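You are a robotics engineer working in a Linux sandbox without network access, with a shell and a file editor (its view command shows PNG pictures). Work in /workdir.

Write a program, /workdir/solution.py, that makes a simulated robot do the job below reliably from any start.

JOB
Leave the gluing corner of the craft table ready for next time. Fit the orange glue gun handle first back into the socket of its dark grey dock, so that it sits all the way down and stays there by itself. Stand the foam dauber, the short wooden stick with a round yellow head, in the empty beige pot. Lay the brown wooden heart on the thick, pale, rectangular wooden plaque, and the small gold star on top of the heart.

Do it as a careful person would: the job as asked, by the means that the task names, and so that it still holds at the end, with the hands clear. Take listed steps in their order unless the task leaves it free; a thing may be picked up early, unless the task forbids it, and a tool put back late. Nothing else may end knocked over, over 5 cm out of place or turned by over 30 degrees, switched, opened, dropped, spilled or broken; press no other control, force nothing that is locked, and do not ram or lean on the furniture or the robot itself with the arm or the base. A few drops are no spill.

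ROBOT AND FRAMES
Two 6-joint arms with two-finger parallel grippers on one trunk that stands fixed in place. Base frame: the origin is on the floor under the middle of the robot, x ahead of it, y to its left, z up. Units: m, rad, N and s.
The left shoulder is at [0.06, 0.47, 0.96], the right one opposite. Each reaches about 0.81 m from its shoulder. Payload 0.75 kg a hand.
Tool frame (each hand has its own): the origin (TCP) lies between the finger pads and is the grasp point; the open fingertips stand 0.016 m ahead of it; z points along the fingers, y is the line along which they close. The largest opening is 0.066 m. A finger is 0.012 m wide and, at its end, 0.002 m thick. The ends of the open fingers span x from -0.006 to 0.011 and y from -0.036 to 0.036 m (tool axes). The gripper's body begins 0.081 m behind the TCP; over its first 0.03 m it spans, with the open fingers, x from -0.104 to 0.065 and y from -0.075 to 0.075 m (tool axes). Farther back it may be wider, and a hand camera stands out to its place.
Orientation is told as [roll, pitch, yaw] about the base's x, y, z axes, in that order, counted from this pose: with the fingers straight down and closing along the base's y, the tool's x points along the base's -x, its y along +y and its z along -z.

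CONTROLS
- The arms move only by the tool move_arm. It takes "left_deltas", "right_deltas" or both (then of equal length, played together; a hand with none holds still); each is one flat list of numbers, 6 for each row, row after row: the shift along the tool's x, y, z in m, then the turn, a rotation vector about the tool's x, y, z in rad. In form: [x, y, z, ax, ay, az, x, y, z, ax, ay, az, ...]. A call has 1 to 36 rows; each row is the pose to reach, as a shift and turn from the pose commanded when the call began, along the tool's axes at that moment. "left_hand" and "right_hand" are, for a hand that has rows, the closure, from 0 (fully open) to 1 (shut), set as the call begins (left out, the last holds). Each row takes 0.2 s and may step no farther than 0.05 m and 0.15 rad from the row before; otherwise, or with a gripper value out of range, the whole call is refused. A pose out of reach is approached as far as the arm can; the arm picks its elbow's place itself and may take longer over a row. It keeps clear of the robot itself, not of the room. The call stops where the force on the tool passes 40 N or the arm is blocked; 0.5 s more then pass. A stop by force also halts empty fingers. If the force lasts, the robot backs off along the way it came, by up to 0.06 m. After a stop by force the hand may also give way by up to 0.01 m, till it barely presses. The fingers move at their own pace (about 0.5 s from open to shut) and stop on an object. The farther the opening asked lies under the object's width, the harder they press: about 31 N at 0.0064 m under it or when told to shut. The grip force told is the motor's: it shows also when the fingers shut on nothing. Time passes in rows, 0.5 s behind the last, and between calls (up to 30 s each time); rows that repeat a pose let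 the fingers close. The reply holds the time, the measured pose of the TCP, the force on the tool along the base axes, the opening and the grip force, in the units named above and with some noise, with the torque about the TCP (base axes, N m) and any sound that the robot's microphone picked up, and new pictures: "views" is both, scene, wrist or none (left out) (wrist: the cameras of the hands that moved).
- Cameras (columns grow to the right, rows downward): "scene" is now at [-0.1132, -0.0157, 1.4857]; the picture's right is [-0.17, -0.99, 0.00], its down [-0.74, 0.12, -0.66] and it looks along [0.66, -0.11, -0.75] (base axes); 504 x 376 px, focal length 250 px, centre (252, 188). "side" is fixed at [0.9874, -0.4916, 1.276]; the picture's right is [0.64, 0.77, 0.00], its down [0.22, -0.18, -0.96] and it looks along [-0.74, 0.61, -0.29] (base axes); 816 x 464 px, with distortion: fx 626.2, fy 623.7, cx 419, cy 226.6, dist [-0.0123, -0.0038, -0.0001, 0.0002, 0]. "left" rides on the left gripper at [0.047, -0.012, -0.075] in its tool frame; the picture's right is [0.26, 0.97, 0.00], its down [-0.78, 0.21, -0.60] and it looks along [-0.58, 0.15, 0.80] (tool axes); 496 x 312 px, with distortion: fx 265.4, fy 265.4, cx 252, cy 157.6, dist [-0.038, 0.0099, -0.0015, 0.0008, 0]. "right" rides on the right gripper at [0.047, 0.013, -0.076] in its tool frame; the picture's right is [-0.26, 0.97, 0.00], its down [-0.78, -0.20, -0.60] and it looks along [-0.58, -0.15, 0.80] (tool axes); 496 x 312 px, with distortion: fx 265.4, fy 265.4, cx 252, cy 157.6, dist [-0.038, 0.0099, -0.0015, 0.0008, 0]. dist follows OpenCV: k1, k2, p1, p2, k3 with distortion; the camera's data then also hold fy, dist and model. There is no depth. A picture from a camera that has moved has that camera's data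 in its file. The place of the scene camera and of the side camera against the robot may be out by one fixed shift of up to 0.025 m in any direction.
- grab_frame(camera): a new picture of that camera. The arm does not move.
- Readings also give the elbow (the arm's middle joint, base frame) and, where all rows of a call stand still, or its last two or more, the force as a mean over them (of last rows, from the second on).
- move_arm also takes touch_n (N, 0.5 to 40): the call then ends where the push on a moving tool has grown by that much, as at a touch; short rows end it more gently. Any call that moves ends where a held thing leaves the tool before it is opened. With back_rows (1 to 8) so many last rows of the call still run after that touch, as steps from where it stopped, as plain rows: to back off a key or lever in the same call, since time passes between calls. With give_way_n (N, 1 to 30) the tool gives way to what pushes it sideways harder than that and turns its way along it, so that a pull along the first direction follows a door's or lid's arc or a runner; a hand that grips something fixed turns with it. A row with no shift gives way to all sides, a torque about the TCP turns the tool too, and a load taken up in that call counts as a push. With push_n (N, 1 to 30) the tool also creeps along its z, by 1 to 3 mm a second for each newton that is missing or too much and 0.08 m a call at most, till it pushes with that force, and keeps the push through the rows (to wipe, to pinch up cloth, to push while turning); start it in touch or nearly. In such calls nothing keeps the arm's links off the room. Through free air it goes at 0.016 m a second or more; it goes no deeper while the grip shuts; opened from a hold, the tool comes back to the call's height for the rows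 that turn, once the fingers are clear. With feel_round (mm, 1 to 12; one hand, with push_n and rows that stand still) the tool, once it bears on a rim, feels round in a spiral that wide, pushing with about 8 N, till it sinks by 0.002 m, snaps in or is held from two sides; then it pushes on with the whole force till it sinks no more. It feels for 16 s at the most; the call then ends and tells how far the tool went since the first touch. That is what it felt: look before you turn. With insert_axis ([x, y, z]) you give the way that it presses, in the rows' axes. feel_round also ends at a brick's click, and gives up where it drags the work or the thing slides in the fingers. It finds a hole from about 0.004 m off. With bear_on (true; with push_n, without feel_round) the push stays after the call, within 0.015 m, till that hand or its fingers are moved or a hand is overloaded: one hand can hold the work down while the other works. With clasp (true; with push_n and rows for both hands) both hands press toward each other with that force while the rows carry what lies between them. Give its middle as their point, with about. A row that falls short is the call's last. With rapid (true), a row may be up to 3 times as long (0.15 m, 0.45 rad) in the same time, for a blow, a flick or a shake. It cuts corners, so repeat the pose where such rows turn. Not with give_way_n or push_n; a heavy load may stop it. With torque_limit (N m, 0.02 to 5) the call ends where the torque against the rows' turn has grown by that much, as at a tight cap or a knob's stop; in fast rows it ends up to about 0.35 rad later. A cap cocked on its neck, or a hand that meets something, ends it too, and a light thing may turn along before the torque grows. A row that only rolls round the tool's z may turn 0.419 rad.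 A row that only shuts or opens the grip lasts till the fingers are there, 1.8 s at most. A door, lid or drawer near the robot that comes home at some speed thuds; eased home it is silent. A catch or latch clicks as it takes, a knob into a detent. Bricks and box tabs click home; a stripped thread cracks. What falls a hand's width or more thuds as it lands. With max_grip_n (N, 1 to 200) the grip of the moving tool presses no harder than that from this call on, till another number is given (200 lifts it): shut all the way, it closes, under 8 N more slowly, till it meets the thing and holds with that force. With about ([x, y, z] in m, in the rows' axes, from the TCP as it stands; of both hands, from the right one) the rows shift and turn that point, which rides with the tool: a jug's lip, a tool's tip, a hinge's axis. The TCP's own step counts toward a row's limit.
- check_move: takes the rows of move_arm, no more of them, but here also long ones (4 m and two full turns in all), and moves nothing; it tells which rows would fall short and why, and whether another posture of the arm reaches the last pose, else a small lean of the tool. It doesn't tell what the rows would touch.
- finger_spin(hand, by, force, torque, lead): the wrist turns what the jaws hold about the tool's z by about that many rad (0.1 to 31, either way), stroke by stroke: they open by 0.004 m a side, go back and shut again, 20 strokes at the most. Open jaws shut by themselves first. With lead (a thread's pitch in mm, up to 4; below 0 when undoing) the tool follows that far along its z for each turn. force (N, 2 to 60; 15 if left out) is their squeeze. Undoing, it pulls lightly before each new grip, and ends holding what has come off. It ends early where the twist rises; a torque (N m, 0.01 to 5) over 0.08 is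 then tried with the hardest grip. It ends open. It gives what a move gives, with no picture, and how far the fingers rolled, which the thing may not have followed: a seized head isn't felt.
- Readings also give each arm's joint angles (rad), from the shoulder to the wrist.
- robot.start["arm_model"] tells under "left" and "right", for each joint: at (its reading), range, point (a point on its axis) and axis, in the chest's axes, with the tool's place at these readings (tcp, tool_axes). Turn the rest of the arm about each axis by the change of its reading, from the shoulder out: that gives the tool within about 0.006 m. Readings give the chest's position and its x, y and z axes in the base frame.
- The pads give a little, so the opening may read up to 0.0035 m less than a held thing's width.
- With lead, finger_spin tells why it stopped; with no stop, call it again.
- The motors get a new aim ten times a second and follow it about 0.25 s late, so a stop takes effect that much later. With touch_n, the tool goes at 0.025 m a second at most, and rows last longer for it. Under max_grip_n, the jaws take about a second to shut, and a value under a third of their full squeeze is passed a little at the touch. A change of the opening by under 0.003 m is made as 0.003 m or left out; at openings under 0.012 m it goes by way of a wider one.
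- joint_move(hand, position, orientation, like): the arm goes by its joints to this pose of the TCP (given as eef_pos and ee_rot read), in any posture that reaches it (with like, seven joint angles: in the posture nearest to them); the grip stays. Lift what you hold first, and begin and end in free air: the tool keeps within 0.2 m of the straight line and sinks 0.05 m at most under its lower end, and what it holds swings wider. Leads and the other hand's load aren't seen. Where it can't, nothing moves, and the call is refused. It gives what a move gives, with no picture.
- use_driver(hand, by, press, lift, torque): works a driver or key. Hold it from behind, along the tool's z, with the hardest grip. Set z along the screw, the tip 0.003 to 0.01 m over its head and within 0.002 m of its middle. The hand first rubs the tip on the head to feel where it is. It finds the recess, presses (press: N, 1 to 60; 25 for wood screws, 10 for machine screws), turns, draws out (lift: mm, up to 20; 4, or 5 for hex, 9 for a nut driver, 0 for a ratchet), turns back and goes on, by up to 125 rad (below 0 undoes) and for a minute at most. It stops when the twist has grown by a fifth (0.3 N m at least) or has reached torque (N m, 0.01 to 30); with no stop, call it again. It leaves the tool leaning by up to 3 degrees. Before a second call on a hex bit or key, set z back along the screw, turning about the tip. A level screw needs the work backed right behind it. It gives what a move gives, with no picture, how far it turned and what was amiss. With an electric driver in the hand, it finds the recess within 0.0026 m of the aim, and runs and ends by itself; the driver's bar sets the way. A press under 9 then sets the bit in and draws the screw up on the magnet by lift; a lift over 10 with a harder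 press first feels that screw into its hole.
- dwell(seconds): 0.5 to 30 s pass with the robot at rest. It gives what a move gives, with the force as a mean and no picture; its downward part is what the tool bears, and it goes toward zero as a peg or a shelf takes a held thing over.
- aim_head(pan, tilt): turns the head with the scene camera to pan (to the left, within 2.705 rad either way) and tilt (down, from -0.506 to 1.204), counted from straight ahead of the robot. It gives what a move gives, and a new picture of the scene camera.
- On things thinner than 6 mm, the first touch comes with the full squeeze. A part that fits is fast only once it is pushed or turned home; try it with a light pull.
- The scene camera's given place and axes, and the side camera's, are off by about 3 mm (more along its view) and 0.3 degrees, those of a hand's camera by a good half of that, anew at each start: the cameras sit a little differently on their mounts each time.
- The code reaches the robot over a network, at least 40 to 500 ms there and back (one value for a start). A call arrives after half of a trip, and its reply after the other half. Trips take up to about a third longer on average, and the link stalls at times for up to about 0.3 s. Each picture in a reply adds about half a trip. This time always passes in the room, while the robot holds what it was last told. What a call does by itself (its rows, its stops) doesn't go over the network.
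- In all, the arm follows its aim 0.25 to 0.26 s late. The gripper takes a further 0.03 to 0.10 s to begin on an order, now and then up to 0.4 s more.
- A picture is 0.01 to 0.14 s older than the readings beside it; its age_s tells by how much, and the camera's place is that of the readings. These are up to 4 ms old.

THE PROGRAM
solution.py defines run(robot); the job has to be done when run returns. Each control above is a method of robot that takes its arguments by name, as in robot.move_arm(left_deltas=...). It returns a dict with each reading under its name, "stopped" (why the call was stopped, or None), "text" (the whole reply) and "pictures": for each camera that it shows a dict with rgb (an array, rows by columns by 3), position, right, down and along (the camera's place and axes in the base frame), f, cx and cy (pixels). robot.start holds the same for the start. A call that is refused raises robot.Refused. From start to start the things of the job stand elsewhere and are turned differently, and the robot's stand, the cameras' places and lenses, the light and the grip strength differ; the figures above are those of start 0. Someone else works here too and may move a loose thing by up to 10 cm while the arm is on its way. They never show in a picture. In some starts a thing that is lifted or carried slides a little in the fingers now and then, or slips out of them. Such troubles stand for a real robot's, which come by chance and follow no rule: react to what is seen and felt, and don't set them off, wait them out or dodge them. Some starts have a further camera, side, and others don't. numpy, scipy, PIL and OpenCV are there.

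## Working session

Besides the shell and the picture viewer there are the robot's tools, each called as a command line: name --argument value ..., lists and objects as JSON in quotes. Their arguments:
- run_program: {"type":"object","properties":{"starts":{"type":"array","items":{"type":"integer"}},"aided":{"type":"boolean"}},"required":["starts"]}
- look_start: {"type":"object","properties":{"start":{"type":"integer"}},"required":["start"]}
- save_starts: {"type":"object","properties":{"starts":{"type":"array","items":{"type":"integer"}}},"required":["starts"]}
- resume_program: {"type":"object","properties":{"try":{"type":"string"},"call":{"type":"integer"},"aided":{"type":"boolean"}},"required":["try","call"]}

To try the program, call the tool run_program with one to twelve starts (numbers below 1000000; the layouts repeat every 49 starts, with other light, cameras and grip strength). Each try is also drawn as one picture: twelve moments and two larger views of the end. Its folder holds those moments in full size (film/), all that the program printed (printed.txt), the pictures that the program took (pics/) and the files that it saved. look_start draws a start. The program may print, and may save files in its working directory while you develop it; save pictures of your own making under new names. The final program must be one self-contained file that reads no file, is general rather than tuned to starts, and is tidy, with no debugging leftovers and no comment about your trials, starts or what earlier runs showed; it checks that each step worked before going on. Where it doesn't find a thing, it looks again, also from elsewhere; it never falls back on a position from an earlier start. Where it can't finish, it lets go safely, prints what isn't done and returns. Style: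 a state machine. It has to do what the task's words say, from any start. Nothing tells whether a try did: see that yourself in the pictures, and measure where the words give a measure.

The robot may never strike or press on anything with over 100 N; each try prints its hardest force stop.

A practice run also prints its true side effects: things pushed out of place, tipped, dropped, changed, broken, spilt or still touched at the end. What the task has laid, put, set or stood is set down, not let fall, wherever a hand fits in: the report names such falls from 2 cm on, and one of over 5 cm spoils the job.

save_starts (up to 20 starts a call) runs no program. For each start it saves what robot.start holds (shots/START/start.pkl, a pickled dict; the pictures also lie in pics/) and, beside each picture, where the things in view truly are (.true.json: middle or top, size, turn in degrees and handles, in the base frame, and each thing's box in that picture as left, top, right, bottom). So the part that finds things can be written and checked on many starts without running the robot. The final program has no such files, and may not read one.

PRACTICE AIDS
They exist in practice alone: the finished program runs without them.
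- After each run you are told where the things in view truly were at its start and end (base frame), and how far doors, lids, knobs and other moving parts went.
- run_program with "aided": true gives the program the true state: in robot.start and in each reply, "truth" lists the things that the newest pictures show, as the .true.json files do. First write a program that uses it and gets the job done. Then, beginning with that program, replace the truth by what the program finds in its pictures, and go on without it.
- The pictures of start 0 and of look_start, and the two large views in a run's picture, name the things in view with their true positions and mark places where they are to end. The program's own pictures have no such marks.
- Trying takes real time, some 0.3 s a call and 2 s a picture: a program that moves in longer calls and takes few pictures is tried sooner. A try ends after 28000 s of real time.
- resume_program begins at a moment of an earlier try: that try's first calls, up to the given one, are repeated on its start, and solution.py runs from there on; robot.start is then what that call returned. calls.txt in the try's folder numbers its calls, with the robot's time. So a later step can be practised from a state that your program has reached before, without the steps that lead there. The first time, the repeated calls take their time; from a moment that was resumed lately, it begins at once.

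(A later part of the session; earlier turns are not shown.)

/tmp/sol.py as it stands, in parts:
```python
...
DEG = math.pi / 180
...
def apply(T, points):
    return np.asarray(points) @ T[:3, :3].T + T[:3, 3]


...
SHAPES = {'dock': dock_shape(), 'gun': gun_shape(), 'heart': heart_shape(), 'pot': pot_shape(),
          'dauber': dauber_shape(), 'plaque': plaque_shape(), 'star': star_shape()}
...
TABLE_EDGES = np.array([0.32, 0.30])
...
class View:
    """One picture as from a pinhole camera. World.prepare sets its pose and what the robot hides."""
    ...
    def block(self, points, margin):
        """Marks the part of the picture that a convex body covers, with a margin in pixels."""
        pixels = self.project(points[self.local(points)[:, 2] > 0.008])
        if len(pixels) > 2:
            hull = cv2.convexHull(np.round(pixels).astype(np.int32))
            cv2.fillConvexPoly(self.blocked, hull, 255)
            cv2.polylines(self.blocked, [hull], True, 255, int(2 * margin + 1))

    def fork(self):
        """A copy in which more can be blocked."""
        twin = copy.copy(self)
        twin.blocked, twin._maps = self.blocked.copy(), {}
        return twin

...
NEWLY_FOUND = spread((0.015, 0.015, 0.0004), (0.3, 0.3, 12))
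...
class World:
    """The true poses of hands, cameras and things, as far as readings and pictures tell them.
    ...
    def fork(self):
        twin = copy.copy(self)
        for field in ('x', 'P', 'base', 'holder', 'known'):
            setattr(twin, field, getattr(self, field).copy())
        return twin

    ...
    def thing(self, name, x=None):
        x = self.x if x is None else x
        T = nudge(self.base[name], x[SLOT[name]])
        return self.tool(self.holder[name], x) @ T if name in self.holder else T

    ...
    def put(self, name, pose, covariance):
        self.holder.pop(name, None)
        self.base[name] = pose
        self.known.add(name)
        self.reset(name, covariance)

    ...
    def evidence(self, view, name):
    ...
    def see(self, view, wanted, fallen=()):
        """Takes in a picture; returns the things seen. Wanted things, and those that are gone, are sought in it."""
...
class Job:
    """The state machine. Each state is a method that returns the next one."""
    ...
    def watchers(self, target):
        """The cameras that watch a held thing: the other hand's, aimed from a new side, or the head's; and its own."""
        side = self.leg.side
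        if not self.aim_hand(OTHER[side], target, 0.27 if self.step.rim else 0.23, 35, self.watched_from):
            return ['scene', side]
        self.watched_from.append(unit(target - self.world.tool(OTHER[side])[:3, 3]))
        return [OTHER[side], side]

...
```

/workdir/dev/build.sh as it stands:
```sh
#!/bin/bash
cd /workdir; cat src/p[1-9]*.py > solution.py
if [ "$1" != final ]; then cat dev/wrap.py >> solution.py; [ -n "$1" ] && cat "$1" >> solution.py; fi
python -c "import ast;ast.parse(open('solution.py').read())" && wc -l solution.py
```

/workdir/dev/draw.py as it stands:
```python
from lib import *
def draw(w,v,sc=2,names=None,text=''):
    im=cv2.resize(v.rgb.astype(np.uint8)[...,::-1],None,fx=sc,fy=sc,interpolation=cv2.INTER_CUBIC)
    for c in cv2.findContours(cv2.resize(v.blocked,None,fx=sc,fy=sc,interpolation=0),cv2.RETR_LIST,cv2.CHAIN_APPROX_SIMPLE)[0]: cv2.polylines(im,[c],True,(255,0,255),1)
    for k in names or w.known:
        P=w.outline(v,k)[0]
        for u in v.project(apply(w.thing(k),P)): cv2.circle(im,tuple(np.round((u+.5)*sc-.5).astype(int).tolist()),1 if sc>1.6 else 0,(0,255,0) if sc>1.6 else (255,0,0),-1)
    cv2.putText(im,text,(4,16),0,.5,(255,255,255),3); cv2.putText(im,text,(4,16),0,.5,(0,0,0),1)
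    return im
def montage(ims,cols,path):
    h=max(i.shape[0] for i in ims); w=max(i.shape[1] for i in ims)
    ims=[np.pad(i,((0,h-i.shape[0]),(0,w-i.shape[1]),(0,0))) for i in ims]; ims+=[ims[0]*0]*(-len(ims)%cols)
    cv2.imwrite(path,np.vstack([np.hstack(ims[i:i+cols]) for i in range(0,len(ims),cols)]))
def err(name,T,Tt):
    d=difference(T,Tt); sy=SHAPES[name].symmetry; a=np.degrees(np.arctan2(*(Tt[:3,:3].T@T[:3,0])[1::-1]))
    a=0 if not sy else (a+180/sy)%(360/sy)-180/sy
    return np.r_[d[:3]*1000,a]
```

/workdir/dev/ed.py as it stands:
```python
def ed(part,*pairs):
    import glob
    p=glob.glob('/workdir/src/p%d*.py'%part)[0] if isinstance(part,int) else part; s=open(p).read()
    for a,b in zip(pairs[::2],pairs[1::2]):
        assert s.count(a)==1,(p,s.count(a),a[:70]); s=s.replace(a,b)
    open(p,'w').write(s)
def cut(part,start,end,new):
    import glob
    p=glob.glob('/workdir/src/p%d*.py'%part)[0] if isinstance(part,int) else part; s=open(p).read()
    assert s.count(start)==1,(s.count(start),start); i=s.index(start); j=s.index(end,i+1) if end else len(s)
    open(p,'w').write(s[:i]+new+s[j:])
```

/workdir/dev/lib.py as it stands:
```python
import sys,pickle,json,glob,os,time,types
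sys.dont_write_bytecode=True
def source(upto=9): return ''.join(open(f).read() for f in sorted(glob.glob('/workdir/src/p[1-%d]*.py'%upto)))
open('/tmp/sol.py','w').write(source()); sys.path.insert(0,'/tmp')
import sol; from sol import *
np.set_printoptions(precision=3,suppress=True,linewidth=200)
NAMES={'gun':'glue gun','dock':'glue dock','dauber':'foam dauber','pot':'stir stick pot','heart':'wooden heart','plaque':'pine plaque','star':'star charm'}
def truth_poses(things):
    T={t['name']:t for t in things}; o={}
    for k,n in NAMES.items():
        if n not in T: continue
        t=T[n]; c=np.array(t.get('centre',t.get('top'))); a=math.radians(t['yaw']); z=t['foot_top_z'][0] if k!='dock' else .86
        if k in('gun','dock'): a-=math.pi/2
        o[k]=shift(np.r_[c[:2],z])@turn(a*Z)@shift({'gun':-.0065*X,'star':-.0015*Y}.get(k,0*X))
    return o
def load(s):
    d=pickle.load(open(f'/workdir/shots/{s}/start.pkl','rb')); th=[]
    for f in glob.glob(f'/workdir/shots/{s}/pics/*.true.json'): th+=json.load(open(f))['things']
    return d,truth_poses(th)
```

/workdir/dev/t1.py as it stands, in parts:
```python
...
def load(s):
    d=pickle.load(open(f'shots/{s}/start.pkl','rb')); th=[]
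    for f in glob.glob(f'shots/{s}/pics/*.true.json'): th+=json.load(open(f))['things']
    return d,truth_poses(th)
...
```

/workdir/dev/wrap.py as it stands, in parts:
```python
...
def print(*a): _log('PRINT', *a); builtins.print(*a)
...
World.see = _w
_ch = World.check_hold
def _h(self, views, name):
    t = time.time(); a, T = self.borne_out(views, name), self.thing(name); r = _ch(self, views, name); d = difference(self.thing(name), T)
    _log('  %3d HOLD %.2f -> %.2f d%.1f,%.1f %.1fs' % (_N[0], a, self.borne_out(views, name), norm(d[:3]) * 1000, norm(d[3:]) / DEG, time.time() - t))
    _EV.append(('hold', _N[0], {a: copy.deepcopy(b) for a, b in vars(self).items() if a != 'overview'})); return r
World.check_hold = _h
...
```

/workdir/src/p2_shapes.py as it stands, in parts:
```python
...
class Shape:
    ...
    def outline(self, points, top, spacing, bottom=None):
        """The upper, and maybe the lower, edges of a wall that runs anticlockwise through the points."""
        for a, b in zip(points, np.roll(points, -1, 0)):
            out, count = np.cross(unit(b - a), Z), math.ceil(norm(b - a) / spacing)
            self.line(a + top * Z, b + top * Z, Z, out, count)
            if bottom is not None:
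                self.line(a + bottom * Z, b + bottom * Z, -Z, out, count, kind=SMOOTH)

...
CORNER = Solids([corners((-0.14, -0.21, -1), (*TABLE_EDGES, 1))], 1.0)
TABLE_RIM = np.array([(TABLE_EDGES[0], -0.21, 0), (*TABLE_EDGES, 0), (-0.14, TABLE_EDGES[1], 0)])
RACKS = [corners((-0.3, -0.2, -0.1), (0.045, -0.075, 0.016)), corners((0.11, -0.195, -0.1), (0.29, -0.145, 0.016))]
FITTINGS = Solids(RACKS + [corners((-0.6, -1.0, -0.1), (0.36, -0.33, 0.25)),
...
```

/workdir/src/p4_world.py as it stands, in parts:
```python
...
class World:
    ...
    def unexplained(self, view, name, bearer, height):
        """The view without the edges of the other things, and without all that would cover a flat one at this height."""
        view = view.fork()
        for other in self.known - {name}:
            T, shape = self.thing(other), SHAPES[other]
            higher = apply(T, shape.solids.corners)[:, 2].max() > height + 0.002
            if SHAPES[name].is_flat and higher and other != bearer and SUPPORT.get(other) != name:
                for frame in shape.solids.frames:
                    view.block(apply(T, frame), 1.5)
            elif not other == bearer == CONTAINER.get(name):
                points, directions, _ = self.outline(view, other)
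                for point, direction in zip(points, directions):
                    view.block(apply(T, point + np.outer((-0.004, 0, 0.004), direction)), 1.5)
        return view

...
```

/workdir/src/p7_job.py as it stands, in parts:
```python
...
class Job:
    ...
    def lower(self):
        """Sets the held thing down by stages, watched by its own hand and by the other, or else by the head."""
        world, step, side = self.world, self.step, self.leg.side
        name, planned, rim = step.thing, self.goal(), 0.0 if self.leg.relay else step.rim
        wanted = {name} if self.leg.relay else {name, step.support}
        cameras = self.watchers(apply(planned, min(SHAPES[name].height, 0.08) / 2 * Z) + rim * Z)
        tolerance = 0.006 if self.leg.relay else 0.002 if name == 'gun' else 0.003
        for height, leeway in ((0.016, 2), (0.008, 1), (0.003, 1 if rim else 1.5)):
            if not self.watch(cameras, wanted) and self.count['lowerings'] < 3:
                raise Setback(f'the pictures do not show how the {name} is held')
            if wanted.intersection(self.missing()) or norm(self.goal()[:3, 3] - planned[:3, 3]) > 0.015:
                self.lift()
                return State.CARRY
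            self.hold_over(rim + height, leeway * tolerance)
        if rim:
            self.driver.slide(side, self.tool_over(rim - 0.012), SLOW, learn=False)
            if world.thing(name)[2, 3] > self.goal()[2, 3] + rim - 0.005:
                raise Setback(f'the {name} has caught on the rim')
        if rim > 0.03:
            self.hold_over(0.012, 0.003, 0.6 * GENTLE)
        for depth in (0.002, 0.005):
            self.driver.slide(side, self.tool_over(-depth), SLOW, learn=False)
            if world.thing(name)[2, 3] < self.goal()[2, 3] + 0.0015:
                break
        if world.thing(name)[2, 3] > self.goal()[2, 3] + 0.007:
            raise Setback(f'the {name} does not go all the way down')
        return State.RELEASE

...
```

View /tmp/v.png

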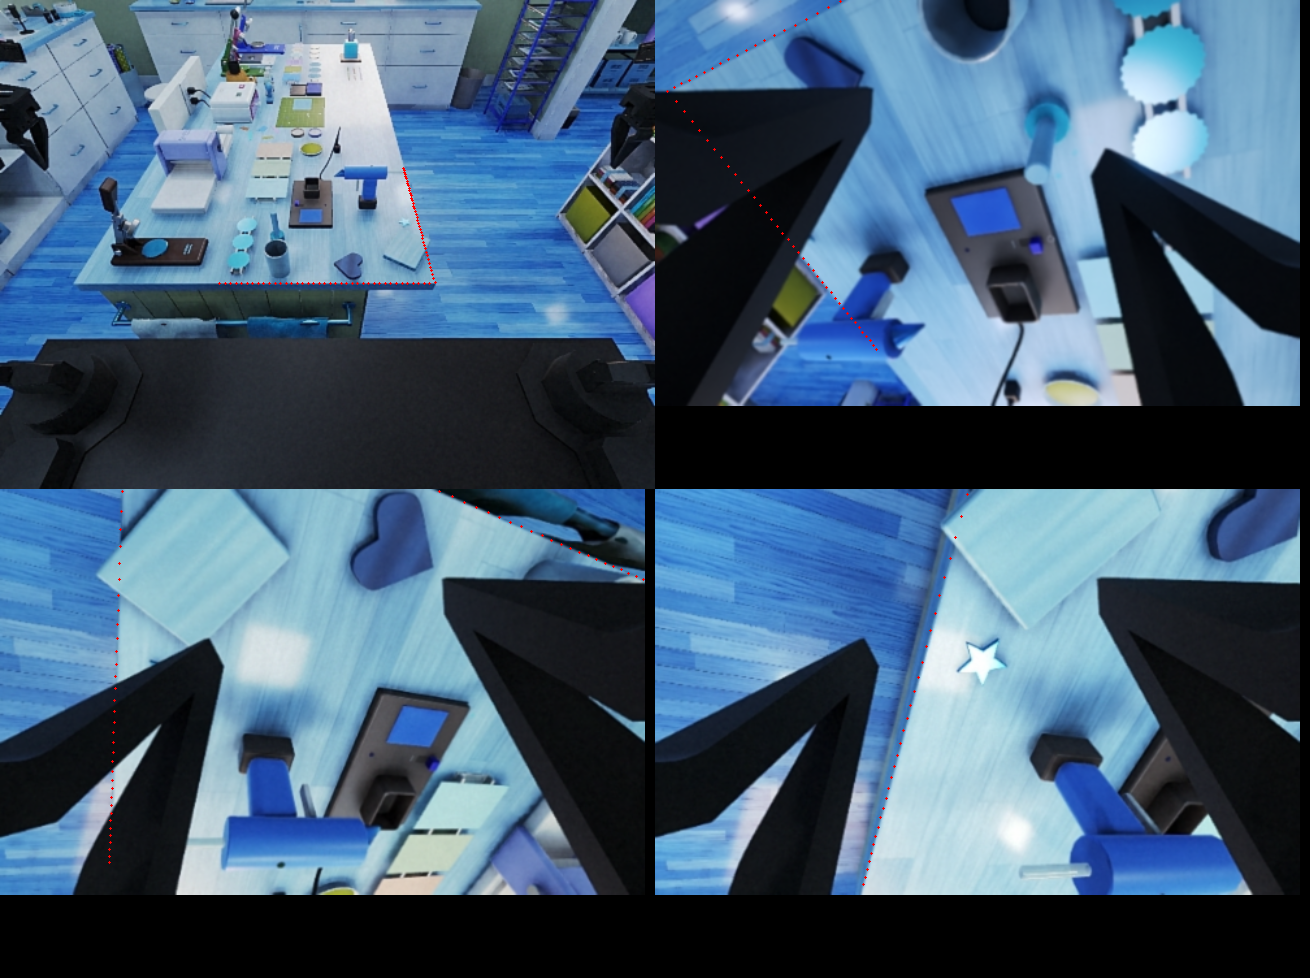

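```bash
cd /workdir/dev; export PYTHONPATH=.:$PYTHONPATH; python - <<'E'
from ed import *
ed(2,"""TABLE_RIM = np.array([(TABLE_EDGES[0], -0.21, 0), (*TABLE_EDGES, 0), (-0.14, TABLE_EDGES[1], 0)])
""","""TABLE_RIMS = [np.linspace((*TABLE_EDGES, 0), end, 20) for end in ((TABLE_EDGES[0], -0.21, 0), (-0.14, TABLE_EDGES[1], 0))]
""")
ed(4,'''        """The view without the edges of the other things, and without all that would cover a flat one at this height."""
        view = view.fork()
''','''        """The view without the edges of table and other things, or anything that covers a flat one at this height."""
        view = view.fork()
        for rim in TABLE_RIMS if 'dock' in self.known else ():
            view.block(apply(self.thing('dock'), rim), 3)
''')
ed(7,"""        cameras = self.watchers(apply(planned, min(SHAPES[name].height, 0.08) / 2 * Z) + rim * Z)
        tolerance = 0.006 if self.leg.relay else 0.002 if name == 'gun' else 0.003
        for height, leeway in ((0.016, 2), (0.008, 1), (0.003, 1 if rim else 1.5)):
            if not""","""        target, tight = apply(planned, min(SHAPES[name].height, 0.08) / 2 * Z) + rim * Z, rim and name == 'gun'
        tolerance = 0.006 if self.leg.relay else 0.002 if tight else 0.003
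        for stage, (height, leeway) in enumerate(((0.016, 2), (0.008, 1), (0.003, 1 if rim else 1.5))):
            if stage == 0 or stage == 1 and tight:
                cameras = self.watchers(target)
            if not""")
ed('wrap.py',"""norm(d[:3]) * 1000, norm(d[3:]) / DEG, time.time() - t))
    _EV""","""norm(d[:3]) * 1000, norm(d[3:]) / DEG, time.time() - t), *_rel(self, name))
    _EV""","""_ch = World.check_hold
""","""def _rel(w, name):
    T = {t['name']: t for e in [e for e in _EV if e[0] == 'call'][-40:] for t in e[4].get('truth', [])}
    now = {t['name']: t for t in [e for e in _EV if e[0] == 'call'][-1][4].get('truth', [])}
    if name != 'gun' or 'glue gun' not in now or 'glue dock' not in T: return []
    g, E = now['glue gun'], w.thing('gun'); true = np.array(g['centre']) - np.r_[T['glue dock']['top'][:2], .86]
    return ['ERR', (apply(E, (.0065, 0, .0685)) - w.thing('dock')[:3, 3] - true) * 1000, 'yaw %.0f' % ((math.atan2(E[1, 0], E[0, 0]) / DEG + 270 - g['yaw']) % 360 - 180), 'tilt', E[:2, 2] / DEG, g.get('tilt')]
_ch = World.check_hold
""")
E
cat > x_gun.py <<'E'
_os = Job.open_steps
Job.open_steps = lambda self: [s for s in _os(self) if s.thing == 'gun']
E
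cd ..; dev/build.sh; timeout 300 python dev/fake.py 2 | tail -3; dev/build.sh dev/x_gun.py; cat dev/vis1.py | head -30
```

```text
2298 solution.py
The gluing corner is ready.
2 calls 189 pics 73 robot 345s cpu 18s
2300 solution.py
import sys; sys.path.insert(0,'/workdir/dev')
from draw import *
ims=[]
for s in map(int,sys.argv[1:]) if sys.argv[1:] else range(40):
    d,W=load(s); w=World(d); t0=time.time()
    for c in('scene','left','right'):
        if c!='scene' and abs(d[c+'_eef_pos'][1])>.4: continue
        v=View(c,d['pictures'][c]); seen=w.see(v,set(SHAPES)); o='%2d %-5s'%(s,c)
        for k in SHAPES:
            if k not in w.known: o+='|%-20s'%(k[:3]+' -'); continue
            e=err(k,w.thing(k),W[k]); e[:2]-=err('dock',w.thing('dock'),W['dock'])[:2] if 'dock' in w.known and k!='dock' else 0; ev=w.evidence(v,k)
            o+='|%-20s'%('%s%s%.0f,%.0f %d %d %d'%(k[:3],' ' if k in seen else '?',np.hypot(*e[:2]),e[3],*(np.array(ev)*99)))
        print(o,'%.0fs'%(time.time()-t0),flush=True)
        if len(ims)<6: ims.append(draw(w,v,1.3,text='%d %s'%(s,c)))
montage(ims,3,'/workdir/pics/a3.png')
```

```bash
cd /workdir/dev; export PYTHONPATH=.:$PYTHONPATH; cat > vis2.py <<'E'
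from draw import *
for s in eval(sys.argv[1]):
    d,W=load(s); w=World(d); t0=time.time(); v=View('scene',d['pictures']['scene']); seen=w.see(v,set(SHAPES)); o=''
    for k in SHAPES:
        if k not in W: continue
        if k not in w.known:
            w2=w.fork(); w2.put(k,W[k],NEWLY_FOUND); sh=w2.outline(v,k)[2]
            if sh>.6: o+=' %s missed(%.1f)'%(k,sh)
            continue
        e=err(k,w.thing(k),W[k]); e[:2]-=err('dock',w.thing('dock'),W['dock'])[:2] if 'dock' in w.known and k!='dock' else 0
        if np.hypot(*e[:2])>(25 if k=='dock' else 12): o+=' %s WRONG %.0f %s'%(k,np.hypot(*e[:2]),np.round(w.evidence(v,k),2))
    if o: print(s,o,flush=True)
E
(timeout 560 python vis2.py "range(0,20)" > /tmp/a.txt 2>&1 & timeout 560 python vis2.py "range(20,40)" > /tmp/b.txt 2>&1; wait); cat /tmp/a.txt /tmp/b.txt
```

```text
0  gun WRONG 17 [0.64 0.81 0.82] heart WRONG 12 [1.   0.96 1.  ] pot WRONG 14 [0.59 0.81 1.  ] plaque WRONG 13 [1.   0.71 1.  ] star WRONG 12 [1.   0.89 1.  ]
1  star missed(1.0)
2  plaque WRONG 214 [1.   0.61 1.  ]
3  plaque missed(1.0)
4  plaque WRONG 14 [1.   0.48 0.94]
5  star WRONG 232 [0.93 0.64 0.71]
6  star WRONG 246 [1.   0.59 0.79]
7  star WRONG 283 [1.   0.68 0.76]
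11  heart WRONG 30 [0.6 0.7 1. ] pot WRONG 19 [0.66 0.76 1.  ] dauber WRONG 16 [1.   0.92 1.  ] plaque WRONG 14 [1.   0.79 1.  ] star WRONG 471 [1.   0.64 0.96]
12  dauber WRONG 12 [1.   0.78 1.  ]
13  plaque missed(1.0)
16  star WRONG 212 [1.   0.58 0.79]
18  gun missed(0.6) star WRONG 177 [0.85 0.69 0.79]
19  pot WRONG 26 [0.59 0.53 0.99] plaque WRONG 18 [0.86 0.66 1.  ] star WRONG 228 [1.   0.59 0.87]
20  gun WRONG 17 [0.8  0.83 0.99] heart WRONG 13 [1.   0.94 1.  ] pot WRONG 13 [1.   0.75 1.  ] dauber WRONG 15 [0.6  0.94 0.85] plaque WRONG 16 [1.   0.76 1.  ] star WRONG 231 [1.   0.65 0.79]
21  gun WRONG 14 [0.74 0.78 0.93] pot WRONG 12 [0.84 0.84 1.  ] star WRONG 206 [1.   0.66 0.86]
22  star WRONG 288 [1.   0.63 0.77]
23  gun WRONG 15 [1.   0.8  0.94] heart WRONG 13 [1.   0.96 1.  ] pot WRONG 12 [0.93 0.72 1.  ] plaque WRONG 13 [1.   0.77 0.82] star WRONG 14 [1.  0.9 1. ]
26  gun WRONG 18 [1.   0.81 0.94] heart WRONG 13 [1.   0.9  0.98] dauber WRONG 15 [0.81 0.89 1.  ] plaque WRONG 15 [1.   0.75 1.  ] star WRONG 587 [1.   0.65 0.62]
28  star WRONG 223 [1.   0.56 0.75]
29  plaque WRONG 28 [1.   0.44 0.98]
31  star missed(1.0)
34  gun WRONG 533 [1.   0.65 0.67] heart WRONG 20 [1.   0.91 1.  ] pot WRONG 24 [1.   0.85 1.  ] dauber WRONG 24 [0.82 0.89 1.  ] plaque WRONG 21 [0.87 0.8  1.  ] star WRONG 219 [1.   0.74 0.77]
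35  gun WRONG 22 [0.54 0.95 0.92] heart WRONG 13 [1.   0.96 1.  ] pot WRONG 14 [0.83 0.86 1.  ] dauber WRONG 18 [1.   0.8  0.93] plaque WRONG 16 [1.   0.71 1.  ] star WRONG 267 [1.   0.64 0.77]
36  plaque missed(1.0) star WRONG 388 [0.67 0.72 1.  ]
37  gun WRONG 16 [0.67 0.9  0.92] heart WRONG 16 [1.   0.97 1.  ] pot WRONG 17 [0.74 0.77 1.  ] dauber WRONG 16 [0.79 0.97 1.  ] plaque WRONG 12 [1.   0.66 1.  ] star WRONG 464 [1.   0.61 0.88]
39  dauber WRONG 86 [1.   0.74 0.69]
```

run_program --starts '[24,26,27,28,30,35]' --aided true

```text
start 24: the program ran to its end; ended at 255 s after 94 calls; force stops 0; side effects: none; picture: runs/022_start24/film.png
truly, at the start (base frame, m): glue gun middle [0.57, -0.053, 0.928], turned -180.0 degrees; glue dock top [0.62, 0.1, 0.876], turned -90.0 degrees; foam dauber middle [0.359, 0.116, 0.91], turned -5.0 degrees; stir stick pot middle [0.4, 0.18, 0.9], turned 180.0 degrees; wooden heart middle [0.326, 0.002, 0.865], turned 93.0 degrees; pine plaque middle [0.373, -0.137, 0.867], turned -122.0 degrees; star charm middle [0.507, -0.06, 0.862], turned -62.0 degrees; gold foil seal middle [0.36, 0.27, 0.874], turned -180.0 degrees; gold foil seal middle [0.42, 0.27, 0.874], turned -180.0 degrees; foil seal rack middle [0.42, 0.27, 0.867], turned -180.0 degrees; gold foil seal middle [0.48, 0.27, 0.874], turned -180.0 degrees; glue gun trigger middle [0.57, -0.027, 0.938], turned to -0.0 degrees (shut 0.0, open 15.0); glue gun dock power switch middle [0.56, 0.141, 0.879], slid to 0.0 (shut 0.0, open 0.012); glue gun dock middle [0.58, 0.1, 0.881], turned -90.0 degrees; seal embosser lever middle [0.39, 0.515, 0.993], turned to -0.0 degrees (shut 0.0, open 55.0)
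truly, at the end (base frame, m): glue gun middle [0.615, 0.101, 0.944], turned -91.0 degrees; glue dock top [0.62, 0.1, 0.876], turned -90.0 degrees; foam dauber middle [0.359, 0.116, 0.91], turned -5.0 degrees; stir stick pot middle [0.4, 0.18, 0.9], turned 180.0 degrees; wooden heart middle [0.326, 0.002, 0.865], turned 93.0 degrees; pine plaque middle [0.373, -0.137, 0.867], turned -122.0 degrees; star charm middle [0.507, -0.06, 0.862], turned -62.0 degrees; seal embosser lever middle [0.39, 0.515, 0.993], turned to -0.0 degrees (shut 0.0, open 55.0); seal embosser middle [0.39, 0.47, 0.888], turned 0.0 degrees; gold foil seal middle [0.36, 0.27, 0.874], turned -180.0 degrees; gold foil seal middle [0.42, 0.27, 0.874], turned -180.0 degrees; foil seal rack middle [0.42, 0.27, 0.867], turned -180.0 degrees; gold foil seal middle [0.48, 0.27, 0.874], turned -180.0 degrees
truly, parts that move: glue gun trigger turns from 0 (shut) to 15 (open) degrees: -0 at the start, -0 to -0 on the way, -0 at the end; glue gun dock power switch slides from 0 (shut) to 12 (open) mm: 0 at the start, 0 to 0 on the way, 0 at the end; seal embosser lever turns from 0 (shut) to 55 (open) degrees: -0 at the start, -0 to -0 on the way, -0 at the end; roller embosser crank turns from 0 (shut) to 360 (open) degrees: 0 at the start, 0 to 0 on the way, 0 at the end
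LOWER: the gun has caught on the rim
Not done: the foam dauber in the pot; the heart on the plaque; the star on the heart.
calls 94 real 449s

start 26: the program ran to its end; ended at 301 s after 117 calls; force stops 0; side effects: none; picture: runs/022_start26/film.png
truly, at the start (base frame, m): glue gun middle [0.62, -0.104, 0.928], turned 180.0 degrees; glue dock top [0.67, 0.05, 0.876], turned -90.0 degrees; foam dauber middle [0.487, 0.027, 0.91], turned -99.0 degrees; stir stick pot middle [0.435, 0.121, 0.9], turned -180.0 degrees; wooden heart middle [0.452, -0.054, 0.865], turned -77.0 degrees; pine plaque middle [0.498, -0.21, 0.867], turned -7.0 degrees; star charm middle [0.619, -0.236, 0.862], turned -161.0 degrees; gold foil seal middle [0.41, 0.22, 0.874], turned 180.0 degrees; gold foil seal middle [0.47, 0.22, 0.874], turned 180.0 degrees; foil seal rack middle [0.47, 0.22, 0.867], turned 180.0 degrees; gold foil seal middle [0.53, 0.22, 0.874], turned 180.0 degrees; glue gun dock power switch middle [0.61, 0.091, 0.879], slid to 0.0 (shut 0.0, open 0.012); seal embosser lever middle [0.44, 0.465, 0.993], turned to -0.0 degrees (shut 0.0, open 55.0); glue gun trigger middle [0.62, -0.078, 0.938], turned to -0.0 degrees (shut 0.0, open 15.0); seal embosser middle [0.44, 0.42, 0.888], turned 0.0 degrees; glue gun dock middle [0.63, 0.05, 0.881], turned -90.0 degrees
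truly, at the end (base frame, m): glue gun middle [0.664, 0.05, 0.944], turned -92.0 degrees; glue dock top [0.67, 0.05, 0.876], turned -90.0 degrees; foam dauber middle [0.487, 0.027, 0.91], turned -99.0 degrees; stir stick pot middle [0.435, 0.121, 0.9], turned -180.0 degrees; wooden heart middle [0.452, -0.054, 0.865], turned -77.0 degrees; pine plaque middle [0.498, -0.21, 0.867], turned -7.0 degrees; star charm middle [0.619, -0.236, 0.862], turned -161.0 degrees; seal embosser lever middle [0.44, 0.465, 0.993], turned to -0.0 degrees (shut 0.0, open 55.0); seal embosser middle [0.44, 0.42, 0.888], turned 0.0 degrees; gold foil seal middle [0.41, 0.22, 0.874], turned 180.0 degrees; gold foil seal middle [0.47, 0.22, 0.874], turned 180.0 degrees
truly, parts that move: glue gun dock power switch slides from 0 (shut) to 12 (open) mm: 0 at the start, 0 to 0 on the way, 0 at the end; seal embosser lever turns from 0 (shut) to 55 (open) degrees: -0 at the start, -0 to -0 on the way, -0 at the end; glue gun trigger turns from 0 (shut) to 15 (open) degrees: -0 at the start, -0 to -0 on the way, -0 at the end; roller embosser crank turns from 0 (shut) to 360 (open) degrees: 0 at the start, 0 to 0 on the way, 0 at the end
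Not done: the foam dauber in the pot; the heart on the plaque; the star on the heart.
calls 117 real 484s

start 27: the program ran to its end; ended at 139 s after 48 calls; force stops 0; side effects: none; picture: runs/022_start27/film.png
truly, at the start (base frame, m): glue gun middle [0.57, -0.003, 0.928], turned -180.0 degrees; glue dock top [0.62, 0.15, 0.876], turned -90.0 degrees; foam dauber middle [0.369, 0.15, 0.91], turned -13.0 degrees; stir stick pot middle [0.372, 0.23, 0.9], turned -110.0 degrees; wooden heart middle [0.365, 0.058, 0.865], turned -77.0 degrees; pine plaque middle [0.474, -0.029, 0.867], turned 97.0 degrees; star charm middle [0.438, -0.121, 0.862], turned 158.0 degrees; gold foil seal middle [0.36, 0.32, 0.874], turned -180.0 degrees; gold foil seal middle [0.42, 0.32, 0.874], turned -180.0 degrees; foil seal rack middle [0.42, 0.32, 0.867], turned -180.0 degrees; gold foil seal middle [0.48, 0.32, 0.874], turned -180.0 degrees; glue gun dock power switch middle [0.56, 0.191, 0.879], slid to 0.0 (shut 0.0, open 0.012); glue gun trigger middle [0.57, 0.023, 0.938], turned to -0.0 degrees (shut 0.0, open 15.0); glue gun dock middle [0.58, 0.15, 0.881], turned -90.0 degrees; seal embosser lever middle [0.39, 0.565, 0.993], turned to -0.0 degrees (shut 0.0, open 55.0); greeting card middle [0.637, 0.285, 0.874], turned -180.0 degrees
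truly, at the end (base frame, m): glue gun middle [0.613, 0.152, 0.944], turned -89.0 degrees; glue dock top [0.62, 0.15, 0.876], turned -90.0 degrees; foam dauber middle [0.369, 0.15, 0.91], turned -13.0 degrees; stir stick pot middle [0.372, 0.23, 0.9], turned -110.0 degrees; wooden heart middle [0.365, 0.058, 0.865], turned -77.0 degrees; pine plaque middle [0.474, -0.029, 0.867], turned 97.0 degrees; star charm middle [0.438, -0.121, 0.862], turned 158.0 degrees; seal embosser lever middle [0.39, 0.565, 0.993], turned to -0.0 degrees (shut 0.0, open 55.0); seal embosser middle [0.39, 0.52, 0.888], turned 0.0 degrees; gold foil seal middle [0.36, 0.32, 0.874], turned -180.0 degrees; gold foil seal middle [0.42, 0.32, 0.874], turned -180.0 degrees; foil seal rack middle [0.42, 0.32, 0.867], turned -180.0 degrees; gold foil seal middle [0.48, 0.32, 0.874], turned -180.0 degrees
truly, parts that move: glue gun dock power switch slides from 0 (shut) to 12 (open) mm: 0 at the start, 0 to 0 on the way, 0 at the end; glue gun trigger turns from 0 (shut) to 15 (open) degrees: -0 at the start, -0 to -0 on the way, -0 at the end; seal embosser lever turns from 0 (shut) to 55 (open) degrees: -0 at the start, -0 to -0 on the way, -0 at the end
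Not done: the foam dauber in the pot; the heart on the plaque; the star on the heart.
calls 48 real 225s

start 28: the program ran to its end; ended at 269 s after 96 calls; force stops 0; side effects: none; picture: runs/022_start28/film.png
truly, at the start (base frame, m): glue gun middle [0.57, -0.104, 0.928], turned 180.0 degrees; glue dock top [0.62, 0.05, 0.876], turned -90.0 degrees; foam dauber middle [0.4, 0.06, 0.91], turned 3.0 degrees; stir stick pot middle [0.433, 0.13, 0.9], turned -98.0 degrees; wooden heart middle [0.366, -0.046, 0.865], turned 66.0 degrees; pine plaque middle [0.384, -0.2, 0.867], turned 119.0 degrees; star charm middle [0.495, -0.187, 0.862], turned -14.0 degrees; gold foil seal middle [0.36, 0.22, 0.874], turned 180.0 degrees; gold foil seal middle [0.42, 0.22, 0.874], turned 180.0 degrees; foil seal rack middle [0.42, 0.22, 0.867], turned 180.0 degrees; gold foil seal middle [0.48, 0.22, 0.874], turned 180.0 degrees; glue gun trigger middle [0.57, -0.078, 0.938], turned to -0.0 degrees (shut 0.0, open 15.0); glue gun dock power switch middle [0.56, 0.091, 0.879], slid to 0.0 (shut 0.0, open 0.012); seal embosser lever middle [0.39, 0.465, 0.993], turned to -0.0 degrees (shut 0.0, open 55.0); glue gun dock middle [0.58, 0.05, 0.881], turned -90.0 degrees; seal embosser middle [0.39, 0.42, 0.888], turned 0.0 degrees
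truly, at the end (base frame, m): glue gun middle [0.615, 0.052, 0.944], turned -90.0 degrees; glue dock top [0.62, 0.05, 0.876], turned -90.0 degrees; foam dauber middle [0.4, 0.06, 0.91], turned 3.0 degrees; stir stick pot middle [0.433, 0.13, 0.9], turned -98.0 degrees; wooden heart middle [0.366, -0.046, 0.865], turned 66.0 degrees; pine plaque middle [0.384, -0.2, 0.867], turned 119.0 degrees; star charm middle [0.495, -0.187, 0.862], turned -14.0 degrees; seal embosser lever middle [0.39, 0.465, 0.993], turned to -0.0 degrees (shut 0.0, open 55.0); seal embosser middle [0.39, 0.42, 0.888], turned 0.0 degrees; gold foil seal middle [0.36, 0.22, 0.874], turned 180.0 degrees; gold foil seal middle [0.42, 0.22, 0.874], turned 180.0 degrees; foil seal rack middle [0.42, 0.22, 0.867], turned 180.0 degrees
truly, parts that move: glue gun trigger turns from 0 (shut) to 15 (open) degrees: -0 at the start, -0 to -0 on the way, -0 at the end; glue gun dock power switch slides from 0 (shut) to 12 (open) mm: 0 at the start, 0 to 0 on the way, 0 at the end; seal embosser lever turns from 0 (shut) to 55 (open) degrees: -0 at the start, -0 to -0 on the way, -0 at the end; roller embosser crank turns from 0 (shut) to 360 (open) degrees: 0 at the start, 0 to 0 on the way, 0 at the end
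GRIP: the left arm was stopped: stopped in row 11 (left hand): the held thing left the tool; the commanded pose is now the measured one
Not done: the foam dauber in the pot; the heart on the plaque; the star on the heart.
calls 96 real 451s

start 30: the program ran to its end; ended at 181 s after 74 calls; force stops 0; side effects: none; picture: runs/022_start30/film.png
truly, at the start (base frame, m): glue gun middle [0.57, -0.104, 0.928], turned 180.0 degrees; glue dock top [0.62, 0.05, 0.876], turned -90.0 degrees; foam dauber middle [0.407, 0.028, 0.91], turned -52.0 degrees; stir stick pot middle [0.392, 0.119, 0.9], turned 72.0 degrees; wooden heart middle [0.327, -0.034, 0.865], turned -84.0 degrees; pine plaque middle [0.382, -0.156, 0.867], turned 164.0 degrees; star charm middle [0.516, -0.103, 0.862], turned -79.0 degrees; gold foil seal middle [0.36, 0.22, 0.874], turned 180.0 degrees; gold foil seal middle [0.42, 0.22, 0.874], turned 180.0 degrees; foil seal rack middle [0.42, 0.22, 0.867], turned 180.0 degrees; gold foil seal middle [0.48, 0.22, 0.874], turned 180.0 degrees; seal embosser lever middle [0.39, 0.465, 0.993], turned to -0.0 degrees (shut 0.0, open 55.0); glue gun dock power switch middle [0.56, 0.091, 0.879], slid to 0.0 (shut 0.0, open 0.012); glue gun trigger middle [0.57, -0.078, 0.938], turned to -0.0 degrees (shut 0.0, open 15.0); seal embosser middle [0.39, 0.42, 0.888], turned 0.0 degrees; glue gun dock middle [0.58, 0.05, 0.881], turned -90.0 degrees
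truly, at the end (base frame, m): glue gun middle [0.616, 0.052, 0.944], turned -90.0 degrees; glue dock top [0.62, 0.05, 0.876], turned -90.0 degrees; foam dauber middle [0.407, 0.028, 0.91], turned -52.0 degrees; stir stick pot middle [0.392, 0.119, 0.9], turned 72.0 degrees; wooden heart middle [0.327, -0.034, 0.865], turned -84.0 degrees; pine plaque middle [0.382, -0.156, 0.867], turned 164.0 degrees; star charm middle [0.516, -0.103, 0.862], turned -79.0 degrees; seal embosser lever middle [0.39, 0.465, 0.993], turned to -0.0 degrees (shut 0.0, open 55.0); seal embosser middle [0.39, 0.42, 0.888], turned 0.0 degrees; gold foil seal middle [0.36, 0.22, 0.874], turned 180.0 degrees; gold foil seal middle [0.42, 0.22, 0.874], turned 180.0 degrees; foil seal rack middle [0.42, 0.22, 0.867], turned 180.0 degrees
truly, parts that move: seal embosser lever turns from 0 (shut) to 55 (open) degrees: -0 at the start, -0 to -0 on the way, -0 at the end; glue gun dock power switch slides from 0 (shut) to 12 (open) mm: 0 at the start, 0 to 0 on the way, 0 at the end; glue gun trigger turns from 0 (shut) to 15 (open) degrees: -0 at the start, -0 to -0 on the way, -0 at the end; roller embosser crank turns from 0 (shut) to 360 (open) degrees: 0 at the start, 0 to 0 on the way, 0 at the end
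Not done: the foam dauber in the pot; the heart on the plaque; the star on the heart.
calls 74 real 292s

start 35: the program ran to its end; ended at 205 s after 81 calls; force stops 0; side effects: none; picture: runs/022_start35/film.png
truly, at the start (base frame, m): glue gun middle [0.62, -0.104, 0.928], turned 180.0 degrees; glue dock top [0.67, 0.05, 0.876], turned -90.0 degrees; foam dauber middle [0.481, -0.052, 0.91], turned 42.0 degrees; stir stick pot middle [0.385, 0.125, 0.9], turned 10.0 degrees; wooden heart middle [0.387, -0.053, 0.865], turned 112.0 degrees; pine plaque middle [0.408, -0.187, 0.867], turned -101.0 degrees; star charm middle [0.52, -0.14, 0.862], turned -125.0 degrees; gold foil seal middle [0.41, 0.22, 0.874], turned 180.0 degrees; gold foil seal middle [0.47, 0.22, 0.874], turned 180.0 degrees; foil seal rack middle [0.47, 0.22, 0.867], turned 180.0 degrees; glue gun trigger middle [0.62, -0.078, 0.938], turned to -0.0 degrees (shut 0.0, open 15.0); gold foil seal middle [0.53, 0.22, 0.874], turned 180.0 degrees; glue gun dock power switch middle [0.61, 0.091, 0.879], slid to 0.0 (shut 0.0, open 0.012); glue gun dock middle [0.63, 0.05, 0.881], turned -90.0 degrees
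truly, at the end (base frame, m): glue gun middle [0.666, 0.051, 0.944], turned -90.0 degrees; glue dock top [0.67, 0.05, 0.876], turned -90.0 degrees; foam dauber middle [0.481, -0.052, 0.91], turned 42.0 degrees; stir stick pot middle [0.385, 0.125, 0.9], turned 10.0 degrees; wooden heart middle [0.387, -0.053, 0.865], turned 112.0 degrees; pine plaque middle [0.408, -0.187, 0.867], turned -101.0 degrees; star charm middle [0.52, -0.14, 0.862], turned -125.0 degrees; seal embosser lever middle [0.44, 0.465, 0.993], turned to -0.0 degrees (shut 0.0, open 55.0); seal embosser middle [0.44, 0.42, 0.888], turned 0.0 degrees; gold foil seal middle [0.41, 0.22, 0.874], turned 180.0 degrees; gold foil seal middle [0.47, 0.22, 0.874], turned 180.0 degrees
truly, parts that move: glue gun trigger turns from 0 (shut) to 15 (open) degrees: -0 at the start, -0 to -0 on the way, -0 at the end; glue gun dock power switch slides from 0 (shut) to 12 (open) mm: 0 at the start, 0 to 0 on the way, 0 at the end; seal embosser lever turns from 0 (shut) to 55 (open) degrees: -0 at the start, -0 to -0 on the way, -0 at the end; roller embosser crank turns from 0 (shut) to 360 (open) degrees: 0 at the start, 0 to 0 on the way, 0 at the end; roller embosser roller turns from 0 (shut) to 360 (open) degrees: -0 at the start, -0 to -0 on the way, -0 at the end
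Not done: the foam dauber in the pot; the heart on the plaque; the star on the heart.
calls 81 real 337s
```

```bash
cd /workdir; for s in 24 26 27 28 30 35; do echo == $s; grep -E "HOLD|PRINT L|PRINT G|leg" runs/022_start$s/log.txt | sed 's/  */ /g' | cut -c1-130; done
```

```text
== 24
 leg gun right relay to [440. -55. 860.] z-axis [0. 0. 1.] tilt 46 at [ 1. 1.4 121.8] roll -24 q [0.57, 0.65, 1.05, 0.55, 0.8, -1.
 27 HOLD 0.69 -> 0.69 d0.0,0.0 2.0s ERR [ 0.9 -1.7 -0.5] yaw 0 tilt [-1.8 -2.1] 3
 30 HOLD 0.68 -> 0.68 d0.0,0.0 1.6s ERR [ 0.5 -1. -0.1] yaw 0 tilt [-0.1 -0.1] 0
 33 HOLD 0.68 -> 0.73 d0.5,0.2 1.8s ERR [ 0.4 -1.1 0.8] yaw 1 tilt [-0.4 0.3] 0
 leg gun left tilt 46 at [ 19. -1.4 121.8] roll -24 q [-0.83, 0.54, 1.25, -0.57, 0.7, 0.22]
 56 HOLD 0.58 -> 0.67 d0.2,0.7 3.6s ERR [-0.7 -0.7 -0.2] yaw -1 tilt [-0.3 5.4] 7
 61 HOLD 0.60 -> 0.60 d0.0,0.0 1.9s ERR [ 1.1 -0.1 0.9] yaw 1 tilt [-1.2 0.6] 1
 65 HOLD 0.49 -> 0.56 d1.0,0.6 3.8s ERR [1.2 0.6 0.1] yaw 1 tilt [0.3 1.3] 2
PRINT LOWER: the gun has caught on the rim
 75 HOLD 0.30 -> 0.65 d15.7,8.3 4.4s ERR [-0.1 0.3 -0.2] yaw -2 tilt [5. 0.9] 5
 80 HOLD 0.56 -> 0.63 d2.2,1.6 4.2s ERR [ 0.2 -0.2 1.2] yaw -1 tilt [0. 0.3] 0
 83 HOLD 0.61 -> 0.61 d0.0,0.0 2.4s ERR [-0. 0.6 1.8] yaw 0 tilt [-0. 0.7] 0
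== 26
 leg gun right relay to [ 465. -130. 860.] z-axis [0. 0. 1.] tilt 46 at [-28.4 1.9 121.2] roll -36 q [0.46, 0.63, 1.09, 0.37, 0.68
 40 HOLD 0.51 -> 0.64 d7.9,5.4 4.1s ERR [ 0.5 -3.2 -1.1] yaw 3 tilt [-6. 1.6] 5
 43 HOLD 0.75 -> 0.75 d0.0,0.0 0.0s ERR [ 0.8 -2. -0.6] yaw 3 tilt [0.8 0.4] 2
 46 HOLD 0.70 -> 0.70 d0.0,0.0 1.6s ERR [ 1.5 -2.4 -0.9] yaw 2 tilt [0. 0.8] 1
 leg gun right relay to [540. -80. 860.] z-axis [0. 0. 1.] tilt 42 at [ 13.6 -0.1 118.2] roll -12 q [0.97, 0.48, 1.33, -0.75, 1.25
 68 HOLD 0.78 -> 0.78 d0.0,0.0 0.0s ERR [ 1.2 -1.7 0.9] yaw 1 tilt [-0.2 0.5] 0
 71 HOLD 0.73 -> 0.73 d0.0,0.0 0.0s ERR [ 0.6 -1. 1. ] yaw 1 tilt [0.2 0.2] 0
 74 HOLD 0.78 -> 0.78 d0.0,0.0 0.0s ERR [ 0.4 -2. 1.5] yaw 1 tilt [-0.2 -0.1] 1
 leg gun left tilt 72 at [ 40.9 -1.4 121.8] roll -24 q [-1.08, 0.81, 1.03, 1.4, 0.74, -2.07]
 97 HOLD 0.68 -> 0.72 d0.8,2.4 2.1s ERR [1.7 2.5 0.8] yaw 1 tilt [-0.1 2.4] 1
 103 HOLD 0.66 -> 0.66 d0.0,0.0 2.2s ERR [1. 2. 0.4] yaw 2 tilt [0.1 0.6] 1
 106 HOLD 0.68 -> 0.68 d0.0,0.0 2.1s ERR [0.3 1.9 0.7] yaw 3 tilt [0.6 1.2] 1
== 27
 leg gun left tilt 54 at [ 49.6 1.5 121.9] roll 24 q [-0.55, 0.71, 1.03, -0.83, 0.78, 1.64]
 26 HOLD 0.43 -> 0.90 d16.3,7.4 2.1s ERR [0.3 0.1 1.5] yaw 0 tilt [9.1 0.6] 9
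 32 HOLD 0.78 -> 0.78 d0.0,0.0 0.1s ERR [ 0.7 -0.2 1.6] yaw 0 tilt [0.5 0.2] 1
 35 HOLD 0.76 -> 0.76 d0.0,0.0 0.0s ERR [-0.1 -0.5 1.5] yaw -1 tilt [ 0.7 -0.1] 1
== 28
 leg gun right relay to [ 440. -105. 860.] z-axis [0. 0. 1.] tilt 38 at [ 21.6 1.3 121.6] roll -24 q [0.57, 0.61, 1.07, 0.3, 0.86,
 27 HOLD 0.25 -> 0.79 d58.6,44.2 1.5s ERR [-0.7 2.1 1. ] yaw -4 tilt [35.8 -2.6] 39
 31 HOLD 0.73 -> 0.73 d0.0,0.0 0.0s ERR [-0.8 1.9 0.9] yaw -1 tilt [ 0.5 -1.1] 2
 34 HOLD 0.72 -> 0.72 d0.0,0.0 0.0s ERR [-1.1 1. 0.5] yaw -1 tilt [-0.1 -0.2] 1
 leg gun left tilt 70 at [ 30.9 -0. 122.1] roll -0 q [-1.15, 0.61, 1.37, 1.58, 0.51, -1.8]
PRINT GRIP: the left arm was stopped: stopped in row 11 (left hand): the held thing left the tool; the commanded pose is now the m
 leg gun left tilt 71 at [ 40.9 0.7 122. ] roll 12 q [-1.14, 0.56, 1.48, 1.72, 0.49, -1.7]
 75 HOLD 0.61 -> 0.76 d0.5,1.2 1.5s ERR [-0.6 1.3 0.5] yaw 0 tilt [-0.5 1.7] 1
 79 HOLD 0.74 -> 0.74 d0.0,0.0 0.0s ERR [-0.2 0.5 0.8] yaw 1 tilt [-0. 0.6] 1
 83 HOLD 0.76 -> 0.76 d0.0,0.0 0.0s ERR [ 0.3 -0.2 1.4] yaw 0 tilt [-0.1 0.1] 2
== 30
 leg gun right relay to [ 440. -105. 860.] z-axis [0. 0. 1.] tilt 38 at [ 21.6 1.3 121.6] roll -24 q [0.56, 0.61, 1.06, 0.3, 0.87,
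 24 HOLD 0.77 -> 0.77 d0.0,0.0 0.0s ERR [-0.7 1. 0.1] yaw 1 tilt [1.2 0.7] 2
 27 HOLD 0.83 -> 0.83 d0.0,0.0 0.0s ERR [-0.8 1.6 0.7] yaw -0 tilt [ 0.3 -0.4] 1
 30 HOLD 0.80 -> 0.80 d0.0,0.0 0.0s ERR [-0.8 1.6 0.3] yaw 0 tilt [-0.1 -0.1] 1
 leg gun left tilt 71 at [ 30.9 -0.7 122. ] roll -12 q [-1.22, 0.69, 1.24, 1.46, 0.74, -1.96]
 54 HOLD 0.62 -> 0.73 d4.5,1.4 1.9s ERR [-0.3 -1.4 2.5] yaw -1 tilt [0. 0.4] 1
 59 HOLD 0.71 -> 0.71 d0.0,0.0 1.5s ERR [-0.1 -0.8 1.2] yaw -1 tilt [ 0.1 -0.5] 1
 63 HOLD 0.66 -> 0.74 d1.1,0.5 1.5s ERR [-1.4 -1.5 1.3] yaw -0 tilt [0.3 0.2] 1
== 35
 leg gun right relay to [ 465. -105. 860.] z-axis [0. 0. 1.] tilt 40 at [-27.9 1.7 121. ] roll -36 q [0.53, 0.62, 1.07, 0.02, 0.74
 29 HOLD 0.35 -> 0.74 d12.4,8.9 2.0s ERR [-0.1 -0.4 -0. ] yaw 0 tilt [-6.8 5.4] 8
 32 HOLD 0.69 -> 0.69 d0.0,0.0 1.7s ERR [-0.2 -0.5 0.4] yaw 1 tilt [0.7 0.2] 0
 35 HOLD 0.67 -> 0.73 d0.4,0.9 2.5s ERR [ 0.3 -0.7 0.7] yaw 1 tilt [-0.3 -0. ] 0
 leg gun left tilt 72 at [ 42.9 0.9 116.6] roll 24 q [-1.17, 0.66, 1.32, 1.6, 0.62, 0.85]
 60 HOLD 0.80 -> 0.80 d0.0,0.0 0.0s ERR [-1.2 -1. 0.7] yaw 0 tilt [0.8 0.6] 1
 64 HOLD 0.81 -> 0.81 d0.0,0.0 0.0s ERR [-1.1 -0.8 0.5] yaw -0 tilt [ 0.7 -0.2] 1
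 68 HOLD 0.80 -> 0.80 d0.0,0.0 0.0s ERR [-0.5 -0.5 1.4] yaw 0 tilt [-0.3 -0.2] 1
```

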